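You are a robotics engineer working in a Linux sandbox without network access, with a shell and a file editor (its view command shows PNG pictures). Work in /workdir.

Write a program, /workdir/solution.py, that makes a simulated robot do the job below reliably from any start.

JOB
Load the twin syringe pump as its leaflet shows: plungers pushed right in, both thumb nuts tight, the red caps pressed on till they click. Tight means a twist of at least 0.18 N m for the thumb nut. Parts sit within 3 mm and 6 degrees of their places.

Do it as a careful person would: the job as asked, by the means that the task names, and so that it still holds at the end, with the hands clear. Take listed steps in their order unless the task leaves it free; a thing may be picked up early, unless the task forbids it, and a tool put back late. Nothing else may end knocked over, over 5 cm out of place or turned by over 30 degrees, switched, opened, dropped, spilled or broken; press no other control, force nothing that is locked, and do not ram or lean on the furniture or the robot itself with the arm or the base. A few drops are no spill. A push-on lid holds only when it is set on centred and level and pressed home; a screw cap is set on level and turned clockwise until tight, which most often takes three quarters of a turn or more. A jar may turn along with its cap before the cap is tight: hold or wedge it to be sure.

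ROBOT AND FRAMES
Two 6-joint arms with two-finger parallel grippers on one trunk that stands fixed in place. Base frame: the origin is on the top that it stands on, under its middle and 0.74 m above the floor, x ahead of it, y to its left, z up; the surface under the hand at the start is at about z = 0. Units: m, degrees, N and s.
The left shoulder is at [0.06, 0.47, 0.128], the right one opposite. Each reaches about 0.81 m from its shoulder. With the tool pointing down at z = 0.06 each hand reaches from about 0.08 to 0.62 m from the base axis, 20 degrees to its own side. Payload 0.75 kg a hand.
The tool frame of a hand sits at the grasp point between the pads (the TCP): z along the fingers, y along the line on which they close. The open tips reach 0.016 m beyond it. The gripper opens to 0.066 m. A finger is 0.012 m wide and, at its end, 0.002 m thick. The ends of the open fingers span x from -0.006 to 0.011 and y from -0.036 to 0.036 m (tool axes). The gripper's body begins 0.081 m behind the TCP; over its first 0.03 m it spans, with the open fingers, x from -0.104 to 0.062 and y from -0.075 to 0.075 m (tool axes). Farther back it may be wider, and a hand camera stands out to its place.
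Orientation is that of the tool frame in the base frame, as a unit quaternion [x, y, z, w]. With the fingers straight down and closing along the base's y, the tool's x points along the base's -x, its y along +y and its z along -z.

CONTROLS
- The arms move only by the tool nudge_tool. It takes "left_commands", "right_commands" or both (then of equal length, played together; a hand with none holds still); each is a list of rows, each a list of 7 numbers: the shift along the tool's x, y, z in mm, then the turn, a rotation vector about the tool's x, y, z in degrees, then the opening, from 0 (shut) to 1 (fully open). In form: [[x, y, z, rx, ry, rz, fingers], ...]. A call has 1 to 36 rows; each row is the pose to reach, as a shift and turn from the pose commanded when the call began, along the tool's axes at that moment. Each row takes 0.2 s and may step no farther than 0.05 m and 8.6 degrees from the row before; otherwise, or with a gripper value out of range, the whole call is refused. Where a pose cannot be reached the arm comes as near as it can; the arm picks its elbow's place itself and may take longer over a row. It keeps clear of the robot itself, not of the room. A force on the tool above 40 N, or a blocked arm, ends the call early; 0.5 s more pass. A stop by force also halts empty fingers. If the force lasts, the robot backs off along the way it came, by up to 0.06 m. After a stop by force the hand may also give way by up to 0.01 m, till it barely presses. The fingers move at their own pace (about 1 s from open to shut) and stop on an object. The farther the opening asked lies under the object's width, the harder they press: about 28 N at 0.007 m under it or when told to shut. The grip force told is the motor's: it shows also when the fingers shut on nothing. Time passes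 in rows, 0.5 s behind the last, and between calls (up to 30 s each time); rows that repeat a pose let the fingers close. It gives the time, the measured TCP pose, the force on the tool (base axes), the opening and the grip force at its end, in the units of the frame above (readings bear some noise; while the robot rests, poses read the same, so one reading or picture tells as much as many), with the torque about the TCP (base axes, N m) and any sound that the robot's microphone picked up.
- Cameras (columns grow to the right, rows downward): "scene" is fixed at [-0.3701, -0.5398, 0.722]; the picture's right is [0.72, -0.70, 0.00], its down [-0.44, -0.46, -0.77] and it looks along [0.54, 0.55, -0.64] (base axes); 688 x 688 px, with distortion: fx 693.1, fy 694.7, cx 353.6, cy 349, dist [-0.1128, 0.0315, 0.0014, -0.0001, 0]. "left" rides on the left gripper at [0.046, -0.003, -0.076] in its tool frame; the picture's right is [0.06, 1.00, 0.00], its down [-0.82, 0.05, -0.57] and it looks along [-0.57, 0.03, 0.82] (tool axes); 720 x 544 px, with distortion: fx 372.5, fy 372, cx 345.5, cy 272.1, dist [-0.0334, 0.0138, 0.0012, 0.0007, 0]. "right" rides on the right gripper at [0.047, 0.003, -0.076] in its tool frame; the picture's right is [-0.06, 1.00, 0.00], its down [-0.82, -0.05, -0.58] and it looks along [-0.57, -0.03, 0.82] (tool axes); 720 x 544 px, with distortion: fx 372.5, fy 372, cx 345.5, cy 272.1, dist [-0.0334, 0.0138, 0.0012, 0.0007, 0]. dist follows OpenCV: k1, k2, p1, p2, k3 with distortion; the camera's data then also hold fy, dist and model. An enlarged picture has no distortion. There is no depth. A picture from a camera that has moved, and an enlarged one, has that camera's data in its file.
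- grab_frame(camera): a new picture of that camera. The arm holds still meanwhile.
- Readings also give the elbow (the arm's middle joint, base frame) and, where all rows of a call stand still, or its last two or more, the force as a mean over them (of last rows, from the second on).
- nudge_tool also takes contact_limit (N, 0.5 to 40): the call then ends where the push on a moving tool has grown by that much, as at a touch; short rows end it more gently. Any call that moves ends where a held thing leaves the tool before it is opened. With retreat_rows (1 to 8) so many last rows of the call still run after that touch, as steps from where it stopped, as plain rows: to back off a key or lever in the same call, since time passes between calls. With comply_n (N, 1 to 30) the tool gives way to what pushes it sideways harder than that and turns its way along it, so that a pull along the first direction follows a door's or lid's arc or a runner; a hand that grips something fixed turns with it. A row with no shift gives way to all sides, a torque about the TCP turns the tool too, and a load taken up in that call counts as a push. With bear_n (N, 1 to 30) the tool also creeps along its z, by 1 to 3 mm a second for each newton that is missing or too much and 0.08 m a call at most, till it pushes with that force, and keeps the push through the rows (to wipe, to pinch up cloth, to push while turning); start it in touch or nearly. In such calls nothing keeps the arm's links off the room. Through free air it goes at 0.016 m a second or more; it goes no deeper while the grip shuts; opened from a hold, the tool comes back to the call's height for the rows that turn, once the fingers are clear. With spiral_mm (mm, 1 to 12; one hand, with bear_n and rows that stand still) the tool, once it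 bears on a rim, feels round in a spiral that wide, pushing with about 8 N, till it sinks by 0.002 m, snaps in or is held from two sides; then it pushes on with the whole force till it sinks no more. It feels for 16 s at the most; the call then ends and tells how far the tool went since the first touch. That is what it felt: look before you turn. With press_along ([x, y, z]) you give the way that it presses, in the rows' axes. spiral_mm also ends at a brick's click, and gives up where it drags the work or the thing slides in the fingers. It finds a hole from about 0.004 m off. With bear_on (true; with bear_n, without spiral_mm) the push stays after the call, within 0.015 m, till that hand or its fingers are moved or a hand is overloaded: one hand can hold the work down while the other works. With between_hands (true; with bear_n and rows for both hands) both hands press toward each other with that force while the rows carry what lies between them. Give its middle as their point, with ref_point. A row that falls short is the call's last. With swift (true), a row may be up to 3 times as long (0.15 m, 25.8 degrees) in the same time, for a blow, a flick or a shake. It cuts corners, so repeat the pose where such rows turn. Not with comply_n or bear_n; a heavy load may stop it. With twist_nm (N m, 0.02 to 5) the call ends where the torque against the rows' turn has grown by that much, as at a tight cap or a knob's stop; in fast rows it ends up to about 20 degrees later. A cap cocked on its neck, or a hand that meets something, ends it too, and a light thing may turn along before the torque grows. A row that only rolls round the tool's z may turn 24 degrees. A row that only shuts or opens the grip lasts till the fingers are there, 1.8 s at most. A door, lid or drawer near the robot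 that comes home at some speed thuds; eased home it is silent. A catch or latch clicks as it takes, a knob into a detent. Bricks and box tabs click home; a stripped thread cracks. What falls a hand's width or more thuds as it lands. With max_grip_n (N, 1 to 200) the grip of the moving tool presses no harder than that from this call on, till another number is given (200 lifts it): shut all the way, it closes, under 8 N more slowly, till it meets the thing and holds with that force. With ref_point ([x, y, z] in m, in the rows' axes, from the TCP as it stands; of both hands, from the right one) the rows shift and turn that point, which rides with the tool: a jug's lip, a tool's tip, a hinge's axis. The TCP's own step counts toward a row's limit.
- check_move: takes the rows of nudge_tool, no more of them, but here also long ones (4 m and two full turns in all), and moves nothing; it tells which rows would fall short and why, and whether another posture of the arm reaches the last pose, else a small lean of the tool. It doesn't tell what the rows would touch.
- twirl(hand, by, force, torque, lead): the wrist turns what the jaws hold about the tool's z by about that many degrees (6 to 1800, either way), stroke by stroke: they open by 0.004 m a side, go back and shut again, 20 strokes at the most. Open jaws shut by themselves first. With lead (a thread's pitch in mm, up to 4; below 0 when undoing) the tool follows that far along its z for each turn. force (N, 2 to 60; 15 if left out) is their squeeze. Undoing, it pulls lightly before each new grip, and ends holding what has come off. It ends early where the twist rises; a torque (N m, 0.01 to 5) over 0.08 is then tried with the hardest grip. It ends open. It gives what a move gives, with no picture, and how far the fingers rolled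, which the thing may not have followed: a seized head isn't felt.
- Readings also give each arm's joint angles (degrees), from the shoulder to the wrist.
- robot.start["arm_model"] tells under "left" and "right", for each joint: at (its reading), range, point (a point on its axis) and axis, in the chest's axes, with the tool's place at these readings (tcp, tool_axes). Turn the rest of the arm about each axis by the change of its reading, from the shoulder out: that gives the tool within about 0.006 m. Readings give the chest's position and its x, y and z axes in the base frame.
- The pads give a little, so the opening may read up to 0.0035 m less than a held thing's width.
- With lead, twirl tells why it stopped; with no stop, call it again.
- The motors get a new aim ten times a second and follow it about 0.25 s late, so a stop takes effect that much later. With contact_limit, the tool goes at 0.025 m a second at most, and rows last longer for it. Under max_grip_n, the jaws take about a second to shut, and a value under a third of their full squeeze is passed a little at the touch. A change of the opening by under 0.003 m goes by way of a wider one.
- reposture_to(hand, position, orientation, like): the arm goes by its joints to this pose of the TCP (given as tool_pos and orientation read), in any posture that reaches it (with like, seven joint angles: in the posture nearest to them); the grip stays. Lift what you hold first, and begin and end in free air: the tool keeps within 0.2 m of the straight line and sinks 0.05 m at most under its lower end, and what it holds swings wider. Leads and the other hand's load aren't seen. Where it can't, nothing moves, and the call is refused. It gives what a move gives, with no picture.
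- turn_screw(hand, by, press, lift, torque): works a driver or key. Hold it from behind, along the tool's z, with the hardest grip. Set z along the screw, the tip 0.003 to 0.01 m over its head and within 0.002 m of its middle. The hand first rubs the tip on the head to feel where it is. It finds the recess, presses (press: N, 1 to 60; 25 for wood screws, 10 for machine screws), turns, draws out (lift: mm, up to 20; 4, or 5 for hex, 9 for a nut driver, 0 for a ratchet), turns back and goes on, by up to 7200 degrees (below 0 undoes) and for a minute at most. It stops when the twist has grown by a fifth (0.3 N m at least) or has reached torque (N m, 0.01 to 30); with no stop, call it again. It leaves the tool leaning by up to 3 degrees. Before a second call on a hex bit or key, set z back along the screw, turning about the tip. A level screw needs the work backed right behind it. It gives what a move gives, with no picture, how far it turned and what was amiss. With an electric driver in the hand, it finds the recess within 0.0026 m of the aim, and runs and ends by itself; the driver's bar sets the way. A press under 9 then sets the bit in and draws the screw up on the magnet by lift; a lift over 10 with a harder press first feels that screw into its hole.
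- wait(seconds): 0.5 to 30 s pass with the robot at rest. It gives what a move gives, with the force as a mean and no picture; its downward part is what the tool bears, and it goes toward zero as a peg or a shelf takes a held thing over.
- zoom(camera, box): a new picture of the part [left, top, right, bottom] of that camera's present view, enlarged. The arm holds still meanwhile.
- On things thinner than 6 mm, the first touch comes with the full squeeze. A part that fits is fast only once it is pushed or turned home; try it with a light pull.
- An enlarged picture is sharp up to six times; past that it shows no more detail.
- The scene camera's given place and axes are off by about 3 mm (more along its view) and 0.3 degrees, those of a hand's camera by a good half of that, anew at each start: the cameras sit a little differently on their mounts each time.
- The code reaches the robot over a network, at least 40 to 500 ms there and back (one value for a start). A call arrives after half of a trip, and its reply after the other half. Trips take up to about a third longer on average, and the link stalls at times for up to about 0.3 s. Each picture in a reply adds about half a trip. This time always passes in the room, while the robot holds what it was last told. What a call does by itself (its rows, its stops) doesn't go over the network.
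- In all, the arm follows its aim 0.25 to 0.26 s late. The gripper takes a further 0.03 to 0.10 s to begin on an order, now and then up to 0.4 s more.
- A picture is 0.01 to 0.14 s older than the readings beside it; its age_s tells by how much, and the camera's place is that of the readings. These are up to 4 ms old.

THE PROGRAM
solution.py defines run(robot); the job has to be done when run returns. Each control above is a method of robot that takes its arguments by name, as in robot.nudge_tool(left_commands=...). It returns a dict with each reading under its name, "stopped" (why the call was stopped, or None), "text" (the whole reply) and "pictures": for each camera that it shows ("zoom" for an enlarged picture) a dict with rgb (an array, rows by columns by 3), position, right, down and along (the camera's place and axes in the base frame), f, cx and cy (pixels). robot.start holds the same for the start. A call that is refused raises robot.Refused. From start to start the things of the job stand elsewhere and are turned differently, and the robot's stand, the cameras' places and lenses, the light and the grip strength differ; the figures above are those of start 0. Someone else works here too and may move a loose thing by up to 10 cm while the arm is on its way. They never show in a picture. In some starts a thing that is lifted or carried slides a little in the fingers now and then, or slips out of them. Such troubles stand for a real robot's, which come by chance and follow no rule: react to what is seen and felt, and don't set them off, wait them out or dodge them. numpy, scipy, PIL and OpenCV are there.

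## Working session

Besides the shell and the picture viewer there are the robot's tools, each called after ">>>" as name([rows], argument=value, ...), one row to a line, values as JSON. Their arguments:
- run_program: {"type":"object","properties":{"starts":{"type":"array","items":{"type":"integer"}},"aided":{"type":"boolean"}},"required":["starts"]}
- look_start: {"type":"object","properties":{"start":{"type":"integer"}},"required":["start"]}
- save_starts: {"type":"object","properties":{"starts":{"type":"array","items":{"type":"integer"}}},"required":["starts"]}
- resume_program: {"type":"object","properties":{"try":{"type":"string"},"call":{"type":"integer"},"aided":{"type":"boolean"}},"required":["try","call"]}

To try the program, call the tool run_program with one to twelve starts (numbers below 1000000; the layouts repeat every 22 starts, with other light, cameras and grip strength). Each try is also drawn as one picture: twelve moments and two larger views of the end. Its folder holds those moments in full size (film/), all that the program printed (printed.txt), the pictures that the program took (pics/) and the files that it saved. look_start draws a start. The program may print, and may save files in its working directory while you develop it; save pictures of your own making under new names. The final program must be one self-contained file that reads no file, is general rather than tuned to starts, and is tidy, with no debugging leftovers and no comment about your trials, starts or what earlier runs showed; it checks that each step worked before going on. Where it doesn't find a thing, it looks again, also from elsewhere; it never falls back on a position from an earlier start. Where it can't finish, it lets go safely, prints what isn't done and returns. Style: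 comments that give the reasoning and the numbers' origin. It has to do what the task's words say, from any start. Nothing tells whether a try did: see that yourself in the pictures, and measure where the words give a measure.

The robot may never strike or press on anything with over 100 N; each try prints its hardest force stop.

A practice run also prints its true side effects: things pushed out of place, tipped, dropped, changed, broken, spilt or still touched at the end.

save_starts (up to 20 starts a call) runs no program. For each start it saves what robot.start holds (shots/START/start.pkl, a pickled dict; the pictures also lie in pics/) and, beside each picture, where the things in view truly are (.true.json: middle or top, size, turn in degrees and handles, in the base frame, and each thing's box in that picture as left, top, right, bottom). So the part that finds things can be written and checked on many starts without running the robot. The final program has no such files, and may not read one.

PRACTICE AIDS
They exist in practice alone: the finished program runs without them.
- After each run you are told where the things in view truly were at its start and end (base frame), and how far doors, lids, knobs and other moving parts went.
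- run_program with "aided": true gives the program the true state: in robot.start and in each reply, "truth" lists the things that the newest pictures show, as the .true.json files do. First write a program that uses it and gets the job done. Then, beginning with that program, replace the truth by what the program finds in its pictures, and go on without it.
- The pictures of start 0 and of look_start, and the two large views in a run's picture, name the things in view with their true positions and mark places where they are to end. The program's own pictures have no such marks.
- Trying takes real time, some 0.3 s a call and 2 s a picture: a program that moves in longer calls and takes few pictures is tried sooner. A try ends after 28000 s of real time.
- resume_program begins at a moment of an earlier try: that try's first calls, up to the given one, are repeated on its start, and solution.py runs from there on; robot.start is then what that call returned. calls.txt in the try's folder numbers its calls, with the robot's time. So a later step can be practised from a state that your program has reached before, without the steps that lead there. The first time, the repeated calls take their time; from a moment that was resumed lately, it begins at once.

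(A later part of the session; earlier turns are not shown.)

```bash
cd /workdir && ls && ls src dev runs && wc -l src/* && cat build.sh
```

```text
build.sh
dev
pics
runs
shots
solution.py
src
start0
dev:
P.json
__pycache__
ba.py
err.pkl
err7.pkl
err8.pkl
faces.py
geometry_old.py
kin.py
last.sh
lib.py
lib0.py
models_dev.py
mount.pkl
off.py
plot.py
poses.pkl
sheet.py
sv.py
t_find.py
tail.py
v.py
vision_old.py
x1.py
x2.py
x3.py
x4.py

runs:
002_start0
003_start0
004_start7
004_start8
005_start0
005_start3
006_start0
007_start0
008_start0
009_start2
010_start2
011_start2
012_start2
012_start4
013_start0
014_start0
014_start1
014_start10
014_start2
014_start3
014_start4
014_start5
014_start6
014_start7
014_start8
014_start9
015_start0
016_start0

src:
10_geometry.py
20_models.py
30_vision.py
35_belief.py
40_arm.py
45_world.py
50_plan.py
55_find.py
60_task.py
  158 src/10_geometry.py
  151 src/20_models.py
  280 src/30_vision.py
   79 src/35_belief.py
  235 src/40_arm.py
   95 src/45_world.py
  231 src/50_plan.py
  153 src/55_find.py
  142 src/60_task.py
 1524 total
#!/bin/bash
# ./build.sh            -> final solution.py ;  ./build.sh x.py -> dev build with tail + experiment
cd /workdir
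python - "$@" <<'PY'
import sys,glob
parts=[open(f).read().strip('\n') for f in sorted(glob.glob('src/[0-9]*.py'))]
if len(sys.argv)>1: parts+=[open('dev/tail.py').read()]+[open(f).read() for f in sys.argv[1:]]
s='\n\n\n'.join(parts)+'\n'; compile(s,'solution.py','exec'); open('solution.py','w').write(s)
PY
```

```bash
cd /workdir && cat src/10_geometry.py src/20_models.py
```

```text
import functools
import itertools

import cv2
import numpy as np
from scipy.spatial.transform import Rotation

MM = 0.001
X, Y, Z = np.eye(3)


# ----------------------------------------------------------------------------------------------
# Geometry. Poses are 4 x 4 matrices; a twist is (shift in m, turn in rad) in a pose's own axes.
# ----------------------------------------------------------------------------------------------

def rot(axis, degrees):
    return cv2.Rodrigues(np.radians(degrees) * np.asarray(axis, float))[0]


def frame(R=np.eye(3), p=(0, 0, 0)):
    T = np.eye(4)
    T[:3, :3], T[:3, 3] = R, p
    return T


def shift(p):
    return frame(p=p)


def spin(axis, degrees):
    return frame(rot(axis, degrees))


def inv(T):
    return frame(T[:3, :3].T, -T[:3, :3].T @ T[:3, 3])


def apply(T, points):
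    return np.asarray(points) @ np.swapaxes(T[..., :3, :3], -1, -2) + (T[:, None, :3, 3] if T.ndim > 2
                                                                      else T[:3, 3])


def skew(v):
    return np.cross(np.eye(3), np.asarray(v)[..., None, :])


def from_twist(twist):
    """The screw motion of a twist, or of each in an array of them."""
    turn = np.linalg.norm(twist[..., 3:], axis=-1)[..., None, None] + 1e-7
    K = skew(twist[..., 3:]) / turn
    T = np.tile(np.eye(4), twist.shape[:-1] + (1, 1))
    T[..., :3, :3] += np.sin(turn) * K + (1 - np.cos(turn)) * K @ K
    swept = np.eye(3) + (1 - np.cos(turn)) / turn * K + (1 - np.sin(turn) / turn) * K @ K
    T[..., :3, 3:] = swept @ twist[..., :3, None]
    return T


def step_between(A, B):
    """Shift (m) and rotation vector (rad) from pose A to pose B, in A's axes."""
    D = inv(A) @ B
    return np.r_[D[:3, 3], Rotation.from_matrix(D[:3, :3]).as_rotvec()]


def between(A, B, share):
    step = step_between(A, B) * share
    return A @ frame(cv2.Rodrigues(step[3:])[0], step[:3])


def adjoint(T):
    """Carries a twist from the axes of T to the axes that T is given in."""
    R = T[:3, :3]
    return np.block([[R, skew(T[:3, 3]) @ R], [np.zeros((3, 3)), R]])


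def apart(A, B):
    """Distance (m) and angle (degrees) between two poses."""
    step = step_between(A, B)
    return np.linalg.norm(step[:3]), np.degrees(np.linalg.norm(step[3:]))


def unit(v):
    return np.asarray(v) / (np.linalg.norm(v, axis=-1, keepdims=True) + 1e-12)


def angle(a, b):
    return np.degrees(np.arccos(np.clip(unit(a) @ unit(b), -1, 1)))


def turn_onto(a, b):
    """The smallest rotation that takes direction a to direction b."""
    return rot(unit(np.cross(a, b)), angle(a, b))


def heading(v):
    return np.degrees(np.arctan2(v[1], v[0]))


def spread(mm, degrees):
    """Covariance of a twist from standard deviations (one number, or one an axis)."""
    return np.diag(np.r_[np.ones(3) * mm * MM, np.radians(np.ones(3) * degrees)] ** 2)


class Solid:
    """A convex piece of a model, lofted through rings (mm) with equally many corners."""

    def __init__(self, paint, *rings):
        self.paint = paint
        self.corners = np.concatenate(rings) * MM
        n, layers = len(rings[0]), len(rings)
        faces = [list(range(n)), list(range(n * (layers - 1), n * layers))]
        for k, i in itertools.product(range(layers - 1), range(n)):
            j = (i + 1) % n
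            faces.append([k * n + i, k * n + j, k * n + n + j, k * n + n + i])
        self.middle = self.corners.mean(0)
        self.radius = np.linalg.norm(self.corners - self.middle, axis=1).max()
        normals, offsets, sides = [], [], {}
        for f, face in enumerate(faces):
            p = self.corners[face]
            normal = unit(np.cross(p - p[0], np.roll(p, -1, 0) - p[0]).sum(0) * 1e6)
            normal *= np.sign(normal @ (p.mean(0) - self.middle))
            normals.append(normal)
            offsets.append(normal @ p.mean(0))
            for edge in zip(face, face[1:] + face[:1]):
                sides.setdefault(tuple(sorted(edge)), []).append(f)
        self.normals, self.offsets = np.array(normals), np.array(offsets)
        self.edges, self.sides = np.array(list(sides)), np.array(list(sides.values()))
        # Faces that meet at under 35 degrees stand for a smooth surface: no line shows there.
        a, b = self.normals[self.sides.T]
        self.sharp = (a * b).sum(1) < np.cos(np.radians(35))

    def pierce(self, origin, rays):
        """How far along each ray the solid begins (inf for a miss), and at which face."""
        slope = rays @ self.normals.T
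        slope[np.abs(slope) < 1e-12] = 1e-12
        reach = (self.offsets - self.normals @ origin) / slope
        entering = np.where(slope < 0, reach, -np.inf)
        first, last = entering.max(1), np.where(slope > 0, reach, np.inf).min(1)
        return np.where((first < last) & (first > 0), first, np.inf), entering.argmax(1)

    def distance(self, points):
        """Distance from the solid (a lower bound near its edges); negative inside."""
        return (points @ self.normals.T - self.offsets).max(-1)


def rectangle(x0, x1, y0, y1, z):
    return np.array([[x0, y0, z], [x1, y0, z], [x1, y1, z], [x0, y1, z]], float)


def box(paint, x0, x1, y0, y1, z0, z1):
    return Solid(paint, rectangle(x0, x1, y0, y1, z0), rectangle(x0, x1, y0, y1, z1))


def turned(paint, profile, axis='y', at=(0, 0), sides=32):
    """A body of revolution; profile lists (place along the axis, radius)."""
    a = np.arange(sides) * 2 * np.pi / sides
    order = [0, 2, 1] if axis == 'y' else [0, 1, 2]
    return Solid(paint, *[np.c_[at[0] + r * np.cos(a), at[1] + r * np.sin(a), np.full(sides, h)]
                          [:, order] for h, r in profile])
# ----------------------------------------------------------------------------------------------
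# Models, in mm, measured on the things themselves with the hand cameras.
# ----------------------------------------------------------------------------------------------

# Colours (red, green, blue) in even light. Steel mirrors its surroundings and has none of its own.
PAINTS = {
    'mat': (.36, .46, .42), 'board': (.5, .51, .52), 'dark': (.2, .2, .2), 'black': (.04, .04, .04),
    'white': (.8, .79, .73), 'bright': (.75, .75, .75), 'glass': (.54, .56, .55),
    'blue': (.17, .24, .42), 'red': (.76, .28, .25), 'orange': (.92, .57, .31),
    'green': (.28, .55, .4), 'steel': None, 'hole': None}


class Shape:
    """A kind of thing: `solids` as the cameras see it, `bulk` as the hands must go round it.

    `rests` are the turns with which it can lie; they become poses on the plane z = 0.
    """

    def __init__(self, name, solids, bulk, rests=(np.eye(4),)):
        self.name, self.solids, self.bulk = name, solids, bulk
        self.corners = np.concatenate([solid.corners for solid in bulk])
        self.middle = (self.corners.min(0) + self.corners.max(0)) / 2
        self.rests = [shift(-np.r_[apply(turn, self.middle)[:2], apply(turn, self.corners)[:, 2].min()]) @ turn
                      for turn in rests]


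def notched(x0, x1, y0, y1, bottom, vertex, top, notches):
    """A dark rail with right-angled V notches."""
    wide = top - vertex
    feet = zip((x0, *notches), (*notches, x1))
    crests = zip((x0, *np.add(notches, wide)), (*np.subtract(notches, wide), x1))
    return [box('dark', x0, x1, y0, y1, bottom, vertex)] + [
        Solid('dark', rectangle(*foot, y0, y1, vertex), rectangle(*crest, y0, y1, top)) for foot, crest in zip(feet, crests)]


def pump_shape():
    """Origin in the middle of the case's bottom, on 7 mm feet; y points the way the nozzles do."""
    def rounded(inset, z):
        turns = np.radians([quarter + a for quarter in (0, 90, 180, 270) for a in (0, 30, 60, 90)])
        centres = np.repeat([[1, 1], [-1, 1], [-1, -1], [1, -1]], 4, 0) * [57.5, 120]
        return np.c_[centres + (5 - inset) * np.c_[np.cos(turns), np.sin(turns)], np.full(16, z)]
    top = 45.4
    case = Solid('white', rounded(0, 0), *[rounded(4.9 * (1 - np.cos(a)), top - 4.9 * (1 - np.sin(a)))
                                           for a in np.radians([0, 30, 60, 90])])
    saddles = [piece for y in ((0, 22), (64.1, 74)) for piece in notched(-54, 54, *y, top, 61.6, 73.1, (-34, 34))]
    plate = Solid('steel', rectangle(-54, 54, -10.1, -6.1, top), rectangle(-54, 54, -10.1, -6.1, 64.5),
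                  rectangle(-54, 54, -10.1, -7.5, 66.3))
    carriage = [box('dark', -53.8, 53.8, -81.9, -51.4, top, 58.7),
                box('dark', -45.8, 45.8, -108, -100.4, top, 58.6)]
    posts, studs = [], []
    for y, a, b, (foot, shoulder, head) in ((12, 10, 4, (73.1, 90.5, 92.3)),
                                            (-66.2, 4, 9, (58.7, 76.5, 79))):
        posts.append(Solid('steel', *[rectangle(-a + c, a - c, y - b + c, y + b - c, z)
                                      for c, z in ((0, foot), (0, shoulder), (1.5, head))]))
        studs.append(turned('steel', [(head, 2.9), (104.5, 2.9), (105.5, 2)], 'z', (0, y), 16))
    rods = [turned('steel', [(-100.4, r), (-10.1, r)], 'y', (x, 51.8), 16)
            for x, r in ((-39, 2), (0, 4), (39, 2))]
    bulk = [box('white', -62.5, 62.5, -125, 125, -7, top), box('steel', -41, 41, -100, -11, top, 54),
            box('steel', -3, 3, 9, 15, 90, 108), box('steel', -3, 3, -69, -63, 79, 108), plate]
    return Shape('pump', [case, plate] + saddles + carriage + posts + studs + rods,
                 bulk + saddles + carriage + posts)


def board_shape():
    """The board on which barrels, plungers and caps are laid out, with its rails."""
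    solids = [box('board', -109.6, 109.6, -159.7, 159.7, 0, 9.7)] + notched(-95, -20, -28, -12, 9.7, 19.9, 23.3, (-80, -35))
    for y in ((54, 62), (118, 126)):
        solids += notched(-100, -10, *y, 9.7, 15.6, 24.1, (-80, -30)) + notched(5, 95, *y, 9.7, 19.2, 25.1, (25, 75))
    return Shape('board', solids, solids)


def leaflet_shape():
    """An A3 sheet that leans back by 30 degrees over its foot; its drawings' green and orange mark it."""
    def slab(paint, y0, y1, low, high, front):
        return Solid(paint, *[rectangle(v / 2 + front, v / 2 + front + 1, y0, y1, v * .866) for v in (low, high)])
    return Shape('leaflet', [slab('white', -210, 210, 0, 298, 0), slab('green', -143, -119, 13, 70, -.3),
                             slab('green', 65, 93, 45, 76, -.3), slab('orange', -99, -86, 12, 71, -.3)],
                 [Solid('white', rectangle(0, 190, -210, 210, 0), rectangle(149, 151, -210, 210, 262))])


def pinch(point, depth, yaws, leans):
    """Tool poses that pinch at this point, the fingertips going `depth` past it.

    The pads' middle is 2 mm along the tool's x and their ends are 16 mm along its z. A lean turns
    the tool about the line on which it closes, which the pads allow on flat and round sides alike.
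    """
    return [shift(np.array(point) * MM) @ spin(Z, yaw) @ spin(Y, 180 - lean)
            @ shift(np.array([-2, 0, depth - 16 - 5 * abs(np.sin(np.radians(lean)))]) * MM)
            for yaw in yaws for lean in leans]


class Part(Shape):
    """A loose part: `twins` are the turns that leave it the same, `grips` the tool poses on it."""

    def __init__(self, name, solids, bulk, rests, width, grips, twins):
        super().__init__(name, solids, bulk, rests)
        self.width, self.grips, self.twins = width * MM, np.array(grips), np.array(twins)


def round_part(name, pieces, hole, tilts, width, grips):
    """A part turned about y, its origin in the end that faces the pump's carriage."""
    solids = [turned(paint, profile) for paint, profile in pieces]
    solids += [turned('hole', [(-.02, hole), (0, hole)])] if hole else []
    bulk = [turned(paint, [profile[0], profile[-1]], sides=8) for paint, profile in pieces]
    return Part(name, solids, bulk, [spin(X, tilt) for tilt in tilts], width, grips,
                [spin(Y, a) for a in range(0, 360, 10)])


def flipped(axis, height):
    return shift(Z * height / 2 * MM) @ spin(axis, 180) @ shift(-Z * height / 2 * MM)


LEANS = range(-50, 51, 10)
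PUMP, BOARD, LEAFLET = FIXTURES = pump_shape(), board_shape(), leaflet_shape()
BARREL = round_part(
    'barrel', [('blue', [(0, 14.8), (3.9, 14.8)]), ('glass', [(3.9, 9.5), (81.1, 9.5)]),
               ('blue', [(81.1, 9.4), (85.1, 9.4)]), ('blue', [(85.1, 4.9), (91.4, 4.9)]),
               ('steel', [(91.4, 2), (98.5, 2)])],
    9.4, (-3.8,), 19, pinch((0, 48, 0), 9, (90, -90), LEANS))  # held between the two saddles
PLUNGER = round_part(
    'plunger', [('blue', [(0, 10.8), (4.8, 10.8)]), ('bright', [(4.8, 6.8), (113.4, 6.8)]),
                ('white', [(113.4, 7.1), (123.8, 7.1), (125, 6)])],
    0, (-1.8,), 13.5, pinch((0, 20, 0), 9, (90, -90), LEANS))  # held on the 40 mm that stay out of the barrel
CAP = round_part(
    'cap', [('red', [(0, 6), (.5, 6.45), (21.3, 6.45), (21.8, 6)])],
    4.3, (0, 90, -90), 13, pinch((0, 13, 0), 4.5, (90, -90), LEANS))  # its rail is 6 mm under its axis
BAR = Part(
    'clamp bar', [box('orange', -47.9, 47.9, -7.9, 7.9, 0, 8.2), box('hole', -10.6, 10.6, -4.7, 4.7, -.02, 8.22)],
    [box('orange', x, x + 24, -8, 8, 0, 8.2) for x in range(-48, 48, 24)],
    [np.eye(4), spin(X, 90)], 16, pinch((0, 0, 4), 2.5, (0, 180), LEANS), [np.eye(4), spin(Z, 180), flipped(X, 8.2), flipped(Y, 8.2)])
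YOKE = Part(
    'yoke', [box('green', -52, 52, -13.9, 14.8, 0, 34.6), box('green', -52, 52, 14.8, 29.9, 29.1, 34.6),
             box('black', -4.7, 4.7, -9.7, 9.7, -.02, 34.62)]
    + [box('green', *x, 24.6, 29.9, 0, 29.1) for x in ((-52, -43.4), (-24.7, 24.7), (43.4, 52))],
    [box('green', x, x + 26, -14, 30, 0, 34.6) for x in range(-52, 52, 26)],
    [np.eye(4), spin(X, 180), spin(X, 90), spin(X, -90)], 44, pinch((0, 8, 19), 4, (0, 180), LEANS), [np.eye(4)])
NUT = Part(
    'thumb nut', [turned('dark', [(0, 12.8), (13.4, 12.8)], 'z'), turned('black', [(-.02, 3.3), (13.42, 3.3)], 'z', sides=16)],
    [turned('dark', [(0, 13), (13.4, 13)], 'z', sides=8)],
    [np.eye(4), spin(X, 90)], 26, [grip @ shift(2 * MM * X) for grip in pinch((0, 0, 7), 4, (0,), (0,))],  # on the wrist's axis
    [flip @ spin(Z, a) for flip in (np.eye(4), flipped(X, 13.4)) for a in range(0, 360, 15)])


def finger_solids(opening):
    """The two fingers in the tool's frame; the first of each three is its pointed end."""
    h = opening / MM / 2 - 0.15
    sections = [rectangle(-2, 8, h, h + 1.6, 16), rectangle(-15.7, 15.8, h + 3.8, h + 17.2, -22),
                rectangle(-30, 22, h + 7.8, h + 34, -62), rectangle(-10, 22, h + 10, h + 40, -38),
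                rectangle(-30, 25, h + 8, h + 40, -64)]
    return [Solid('black', sections[a] * [1, side, 1], sections[b] * [1, side, 1])
            for side in (1, -1) for a, b in ((0, 1), (1, 2), (3, 4))]
```

```bash
cd /workdir && cat src/30_vision.py src/35_belief.py
```

```text
# ----------------------------------------------------------------------------------------------
# Vision: the models' edges are projected into a picture and pulled onto the edges found there.
# ----------------------------------------------------------------------------------------------

# Brightness and two colour differences. Shading changes brightness most, so colour counts more.
CHANNELS = np.array([[.33, .33, .33], [1.5, -1.5, 0], [-.75, -.75, 1.5]], np.float32)
COLOURS = np.array([CHANNELS @ (rgb or (0, 0, 0)) for rgb in PAINTS.values()])
PLAIN = np.array([rgb is not None for rgb in PAINTS.values()])
PAINT_INDEX = {paint: i for i, paint in enumerate(PAINTS)}


class Picture:
    """An enlarged picture: these have no distortion, so a pinhole camera describes them."""

    def __init__(self, shot):
        self.rgb = np.asarray(shot['rgb'])
        self.f, self.centre = float(shot['f']), np.array([shot['cx'], shot['cy']], float)
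        axes = np.array([shot['right'], shot['down'], shot['along']], float).T
        self.given = frame(Rotation.from_matrix(axes).as_matrix(), shot['position'])
        self.size = np.array(self.rgb.shape[1::-1])
        # Scaled so that the picture's bright parts are about as bright as the paints' table has it.
        exposure = 0.75 / max(np.percentile(self.rgb[::8, ::8], 90), 40)
        self.channels = self.rgb.astype(np.float32) @ CHANNELS.T * np.float32(exposure)
        self.hidden = np.zeros(self.rgb.shape[:2], np.uint8)

    def project(self, points):
        return points[..., :2] / np.maximum(points[..., 2:], 1e-3) * self.f + self.centre

    def rays(self, pixels):
        return np.c_[(pixels - self.centre) / self.f, np.ones(len(pixels))]

    def silhouette(self, solids, pose):
        mask = np.zeros(self.rgb.shape[:2], np.uint8)
        for solid in solids:
            points = apply(pose, solid.corners)
            if points[:, 2].min() > 0.002:
                hull = cv2.convexHull(np.clip(self.project(points), -3e4, 3e4).astype(np.int32))
                cv2.fillConvexPoly(mask, hull, 1)
        return mask

    def hide(self, solids, pose, margin):
        grown = cv2.dilate(self.silhouette(solids, pose), np.ones((2 * margin + 1,) * 2, np.uint8))
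        self.hidden |= grown

    def shows(self, pixels, margin=4):
        inside = np.all((pixels > margin) & (pixels < self.size - 1 - margin), -1)
        u = np.clip(pixels, 0, self.size - 1).astype(int)
        return inside & (self.hidden[u[..., 1], u[..., 0]] == 0)

    def takes_in(self, shape, pose):
        """Whether any of a shape at this pose (camera's frame) may lie in the picture."""
        points = apply(pose, shape.corners)
        pixels = self.project(points[points[:, 2] > 0.01])
        return len(pixels) > 0 and np.all((pixels.max(0) > 0) & (pixels.min(0) < self.size))

    def slopes(self, blur):
        """Steps of the channels along columns and rows, on a grid half the blur (px) wide."""
        cell = blur / 2
        small = cv2.resize(self.channels, None, fx=1 / cell, fy=1 / cell,
                           interpolation=cv2.INTER_AREA)
        small = cv2.GaussianBlur(small, (0, 0), 1.2)
        steps = np.dstack([cv2.Sobel(small, cv2.CV_32F, 1, 0), cv2.Sobel(small, cv2.CV_32F, 0, 1)])
        hidden = cv2.resize(self.hidden, small.shape[1::-1], interpolation=cv2.INTER_NEAREST)
        steps[cv2.dilate(hidden, np.ones((3, 3), np.uint8)) > 0] = 0
        steps[[0, -1]] = steps[:, [0, -1]] = 0
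        return steps / 2, cell


def cast(picture, placed, pixels):
    """Depth, paint and surface normal of what the models put at these pixels."""
    depth = np.full(len(pixels), np.inf)
    paint, normal = np.full(len(pixels), PAINT_INDEX['mat']), np.zeros((len(pixels), 3))
    rays = picture.rays(pixels)
    for solids, pose in placed:
        R, origin = pose[:3, :3], inv(pose)[:3, 3]
        for solid in solids:
            outline = picture.project(apply(pose, solid.corners))
            near = np.flatnonzero(np.all((pixels >= outline.min(0)) & (pixels <= outline.max(0)), 1))
            if len(near):
                reach, face = solid.pierce(origin, rays[near] @ R)
                nearer = reach < depth[near]
                hit = near[nearer]
                depth[hit], paint[hit] = reach[nearer], PAINT_INDEX[solid.paint]
                normal[hit] = solid.normals[face[nearer]] @ R.T
    return depth, paint, normal


def edge_points(picture, solids, pose, gap, reach):
    """Points about gap px apart on a model's outlines and creases, with their directions."""
    eye = inv(pose)[:3, 3]
    ends = []
    for solid in solids:
        facing = (solid.normals @ eye > solid.offsets)[solid.sides].sum(1)
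        ends.append(solid.corners[solid.edges[(facing == 1) | (facing == 2) & solid.sharp]])
    ends = np.concatenate(ends)
    ends = ends[apply(pose, ends)[:, :, 2].min(1) > 0.01]
    a, b = picture.project(apply(pose, ends)).transpose(1, 0, 2)
    length = np.linalg.norm(b - a, axis=1)
    run = np.r_[0, np.cumsum(np.minimum(length, 2000))]
    marks = np.arange(gap / 2, run[-1], gap)
    edge = np.searchsorted(run, marks) - 1
    along = ends[edge, 1] - ends[edge, 0]
    points = ends[edge, 0] + along * ((marks - run[edge]) / np.diff(run)[edge])[:, None]
    pixels = picture.project(apply(pose, points))
    keep = np.all((pixels > -reach) & (pixels < picture.size + reach), 1)
    return points[keep], unit(b - a)[edge[keep]] @ [[0, 1], [-1, 0]]


class Edges:
    """Visible edge points of the chosen models, each with the change of colour expected across."""

    def __init__(self, picture, placed, chosen, gap=7.0, reach=0):
        found = [edge_points(picture, *placed[i], gap, reach) for i in chosen]
        body = np.concatenate([np.full(len(p), i) for i, (p, _) in zip(chosen, found)])
        points, across = (np.concatenate(a) for a in zip(*found))
        seen = np.concatenate([apply(placed[i][1], p) for i, (p, _) in zip(chosen, found)])
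        u = picture.project(seen)
        depth, paint, normal = cast(picture, placed, np.r_[u, u - 2 * across, u + 2 * across])
        _, before, after = paint.reshape(3, -1)
        bend = (normal[len(u):2 * len(u)] * normal[2 * len(u):]).sum(1)
        change = COLOURS[after] - COLOURS[before]
        signed = PLAIN[before] & PLAIN[after] & (np.linalg.norm(change, axis=1) > 0.12)
        keep = (depth[:len(u)] > seen[:, 2] - 0.4 * MM) & ((before != after) | (bend < 0.85))
        if not reach:
            keep &= picture.shows(u)
        self.body, self.points, self.across = body[keep], points[keep], across[keep]
        self.change, self.signed = unit(change[keep]), signed[keep]
        # Creases and shiny steel may show or not, as the light has it: they count less.
        self.weight = np.where(self.signed, 1.0, 0.3)

    def peaks(self, picture, pixels, reach):
        """The three clearest edges across each point: their offsets (px) and strengths (0 to 1)."""
        steps = np.arange(-reach - 2, reach + 3)
        along = self.across @ [[0, 1], [-1, 0]]
        profile = 0
        for side in (-1.5, 0, 1.5):
            u = (pixels + side * along)[:, None] + steps[:, None] * self.across[:, None]
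            profile = profile + cv2.remap(picture.channels, u.astype(np.float32), None,
                                          cv2.INTER_LINEAR, borderMode=cv2.BORDER_REPLICATE) / 3
        step = profile[:, 2:] - profile[:, :-2]
        step = np.where(self.signed[:, None], np.einsum('nkc,nc->nk', step, self.change),
                        np.linalg.norm(step * [1, .5, .5], axis=2))
        a, b, c = step[:, :-2], step[:, 1:-1], step[:, 2:]
        offset = steps[2:-2] + 0.5 * (a - c) / np.minimum(a - 2 * b + c, -1e-9)
        height = np.where((b > a) & (b >= c) & (b > 0), b, 0)
        best = np.argsort(-height, 1)[:, :3]
        offset, height = (np.take_along_axis(v, best, 1) for v in (offset, height))
        # 0.04 is a step a few times the grain; a weak peak beside a strong one is its echo.
        strength = height ** 2 / (height ** 2 + 0.04 ** 2) * np.sqrt(height / (height[:, :1] + 1e-9))
        return np.where(height > 0, offset, 0), strength


class Fit:
    """Corrects the poses of the models in a picture, held by what was known before.

    `things` lists (solids, pose in the camera's frame). The unknowns z are scaled to be standard
    normal beforehand, and moves[i] @ z is the twist that corrects thing i.
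    """

    def __init__(self, picture, things, moves):
        self.picture, self.things, self.moves = picture, things, moves
        self.identity = np.eye(moves.shape[2])
        self.z, self.covariance = np.zeros(moves.shape[2]), self.identity
        self.support, self.count = np.zeros(len(things)), np.zeros(len(things))

    def placed(self):
        corrections = from_twist(self.moves @ self.z)
        return [(solids, pose @ T) for (solids, pose), T in zip(self.things, corrections)]

    def linearise(self, edges):
        """The edge points' pixels, and how these move with the unknowns."""
        seen, moves = np.zeros((len(edges.body), 3)), np.zeros((len(edges.body), 3, len(self.z)))
        for i, (_, pose) in enumerate(self.placed()):
            mine = edges.body == i
            points = edges.points[mine]
            seen[mine] = apply(pose, points)
            moves[mine] = pose[:3, :3] @ (self.moves[i, :3] - skew(points) @ self.moves[i, 3:])
        depth = np.maximum(seen[:, 2], 1e-3)[:, None, None]
        flow = (moves[:, :2] - seen[:, :2, None] / depth * moves[:, 2:]) * self.picture.f / depth
        return self.picture.project(seen), flow

    def pixels(self, edges, pick, tries):
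        """Where the picked edge points fall for each of many values of the unknowns."""
        seen = np.zeros((len(tries), len(pick), 3), np.float32)
        for i in np.unique(edges.body[pick]):
            mine = edges.body[pick] == i
            poses = self.things[i][1] @ from_twist(tries @ self.moves[i].T)
            seen[:, mine] = apply(poses, edges.points[pick[mine]])
        return self.picture.project(seen)

    def search(self, chosen, guesses):
        """Values of the unknowns that put the edges on like edges, tried from blurred to sharp."""
        rng = np.random.default_rng(0)
        edges = Edges(self.picture, self.placed(), chosen, 6.0, reach=80)
        if len(edges.body) < 8:
            return []
        # A small thing gets more than its share of the points.
        share = edges.weight / np.sqrt(np.bincount(edges.body)[edges.body])
        pick = rng.choice(len(share), min(len(share), 260), False, share / share.sum())
        across, signed, weight = edges.across[pick], edges.signed[pick], edges.weight[pick]
        change = np.where(signed[:, None], edges.change[pick], X)
        wanted = np.c_[change * across[:, :1], change * across[:, 1:]].astype(np.float32)
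        flow = self.linearise(edges)[1][pick]
        motion = np.einsum('nak,nal->kl', flow, flow) / len(pick)
        blur = float(np.clip(np.sqrt(np.trace(motion)) / 4, 3, 14))
        kept, doubt = self.z[None], self.identity * 1.5
        while True:
            noise = rng.standard_normal((len(kept), 1800 // len(kept), len(self.z)))
            noise[:, 0] = 0
            tries = (kept[:, None] + noise @ np.linalg.cholesky(doubt).T).reshape(-1, len(self.z))
            slopes, cell = self.picture.slopes(blur)
            u = (self.pixels(edges, pick, tries) + 0.5) / cell
            u = np.clip(u, 0, np.array(slopes.shape[1::-1]) - 1).astype(int)
            step = np.einsum('hnc,nc->hn', slopes[u[..., 1], u[..., 0]], wanted)
            step = np.where(signed, step, np.abs(step))
            score = (step / (np.abs(step) + 0.15)) @ weight / weight.sum() - 0.002 * (tries ** 2).sum(1)
            last = blur <= 3
            tries, kept = tries[np.argsort(-score)[:400]], []
            while len(tries) and len(kept) < (guesses if last else 15):
                kept.append(tries[0])
                away = tries - tries[0]
                tries = tries[((away @ motion) * away).sum(1) > (7 if last else blur) ** 2]
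            if last:
                return kept
            kept = np.array(kept)
            doubt = np.linalg.inv(self.identity + motion / (0.55 * blur) ** 2)
            blur = max(blur / 1.6, 3)

    def refine(self, chosen, reaches=(16, 10, 4)):
        """Robust least squares on the distances across the edges; gives the share of them met.

        Parallel edges lie close together on these things, and some mix of them always fits. So
        each round starts from several places and keeps the one that meets the most edges.
        """
        rng = np.random.default_rng(0)
        self.support, self.count = np.zeros(len(self.things)), np.zeros(len(self.things))
        for reach in reaches:
            edges = Edges(self.picture, self.placed(), chosen)
            if len(edges.body) < 8:
                return 0.0
            pixels, flow = self.linearise(edges)
            slope = np.einsum('nak,na->nk', flow, edges.across)
            offsets, strength = edges.peaks(self.picture, pixels, reach)
            doubt = np.linalg.inv(self.identity + slope.T @ slope / len(slope) / (reach / 5) ** 2)
            steps = rng.standard_normal((16 if reach > 6 else 1, len(self.z)))
            steps = steps @ np.linalg.cholesky(doubt).T
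            steps[0] = 0

            def belief(width):
                misses = offsets - (steps @ slope.T)[..., None]
                return strength * np.exp(-0.5 * (misses / width) ** 2)
            for width in np.geomspace(max(reach / 3, 2), 1.0, 7):
                beliefs = belief(width)
                aim = offsets[np.arange(len(offsets)), beliefs.argmax(2)]
                # Neighbouring points share their errors, so each counts as if 1.5 px off.
                weighted = slope.T * (beliefs.max(2) * edges.weight / 1.5 ** 2)[:, None]
                normal = weighted @ slope + self.identity
                steps = np.linalg.solve(normal, weighted @ aim[..., None] - self.z[:, None])[..., 0]
            met, ends = belief(1.5).max(2) * edges.weight, self.z + steps
            merit = met.sum(1) - 0.3 * (ends ** 2).sum(1)
            best = merit.argmax()
            self.z, self.covariance = ends[best], np.linalg.inv(normal[best])
        self.count = np.bincount(edges.body, edges.weight, len(self.things))
        self.support = np.bincount(edges.body, met[best], len(self.things)) / (self.count + 1e-9)
        return merit[best] / (edges.weight.sum() + 10)

    def solve(self, chosen, good=0.72, guesses=4):
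        """Refines from where the things were expected, then from a search's guesses till good."""
        def guessed():
            yield self.z
            self.z = np.zeros(len(self.z))
            yield from self.search(chosen, guesses)
        results = []
        for guess in guessed():
            self.z = guess
            results.append((self.refine(chosen), self.z, self.covariance, self.support, self.count))
            if results[-1][0] > good and self.support[self.count > 10].min(initial=1) > 0.6:
                break
        score, self.z, self.covariance, self.support, self.count = max(results, key=lambda r: r[0])
        return score
# ----------------------------------------------------------------------------------------------
# Belief: one Kalman filter holds the errors of both arms, of the cameras and of every pose.
# The arms truly lie degrees from their readings, so only what a picture shows of two things
# together is exact; the filter's covariance carries that from one picture to the next move.
# ----------------------------------------------------------------------------------------------

class Belief:
    def __init__(self):
        self.covariance, self.members = np.zeros((0, 0)), []

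    def enrol(self, member, size):
        self.members.append(member)
        self.covariance = np.pad(self.covariance, (0, size))
        return slice(len(self.covariance) - size, len(self.covariance))

    def reset(self, slot, doubt):
        self.covariance[slot] = self.covariance[:, slot] = 0
        self.covariance[slot, slot] = doubt

    def gain(self, slopes):
        """How the state follows the standard normal unknowns that span these functions of it."""
        variances, axes = np.linalg.eigh(slopes @ self.covariance @ slopes.T)
        open_ = variances > 1e-10
        return self.covariance @ slopes.T @ axes[:, open_] / np.sqrt(variances[open_])

    def correct(self, change):
        for member in self.members:
            member.correct(change[member.slot])

    def narrow(self, gain, remaining):
        self.covariance -= gain @ (np.eye(len(remaining)) - remaining) @ gain.T


class Body:
    """An uncertain pose, in the base frame or in that of a parent: a hand, or the pump."""

    def __init__(self, belief, name, shape=None):
        self.belief, self.name, self.shape = belief, name, shape
        self.slot = belief.enrol(self, 6)
        self.local = self.parent = None

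    @property
    def found(self):
        return self.local is not None

    def put(self, pose, doubt, parent=None):
        """Starts anew from this pose in the base frame; the doubt is in its own axes."""
        self.local, self.parent = inv(parent.pose()) @ pose if parent else pose, parent
        self.belief.reset(self.slot, doubt)

    def lose(self):
        self.local = self.parent = None

    def loosen(self, doubt):
        self.belief.covariance[self.slot, self.slot] += doubt

    def pose(self):
        return self.parent.pose() @ self.local if self.parent else self.local

    def middle(self):
        return apply(self.pose(), self.shape.middle)

    def slope(self):
        """The twist of this pose for each unit of the filter's state."""
        slope = np.zeros((6, len(self.belief.covariance)))
        if self.parent:
            slope += adjoint(inv(self.local)) @ self.parent.slope()
        slope[:, self.slot] += np.eye(6)
        return slope

    def correct(self, change):
        if self.found:
            self.local = self.local @ from_twist(change)


def lying(pose, slide, turn, rock=0.5):
    """The doubt of a pose that may slide (mm) and turn (degrees) on what bears it."""
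    own = adjoint(frame(pose[:3, :3].T))
    return own @ spread([slide, slide, rock], [rock, rock, turn]) @ own.T
```

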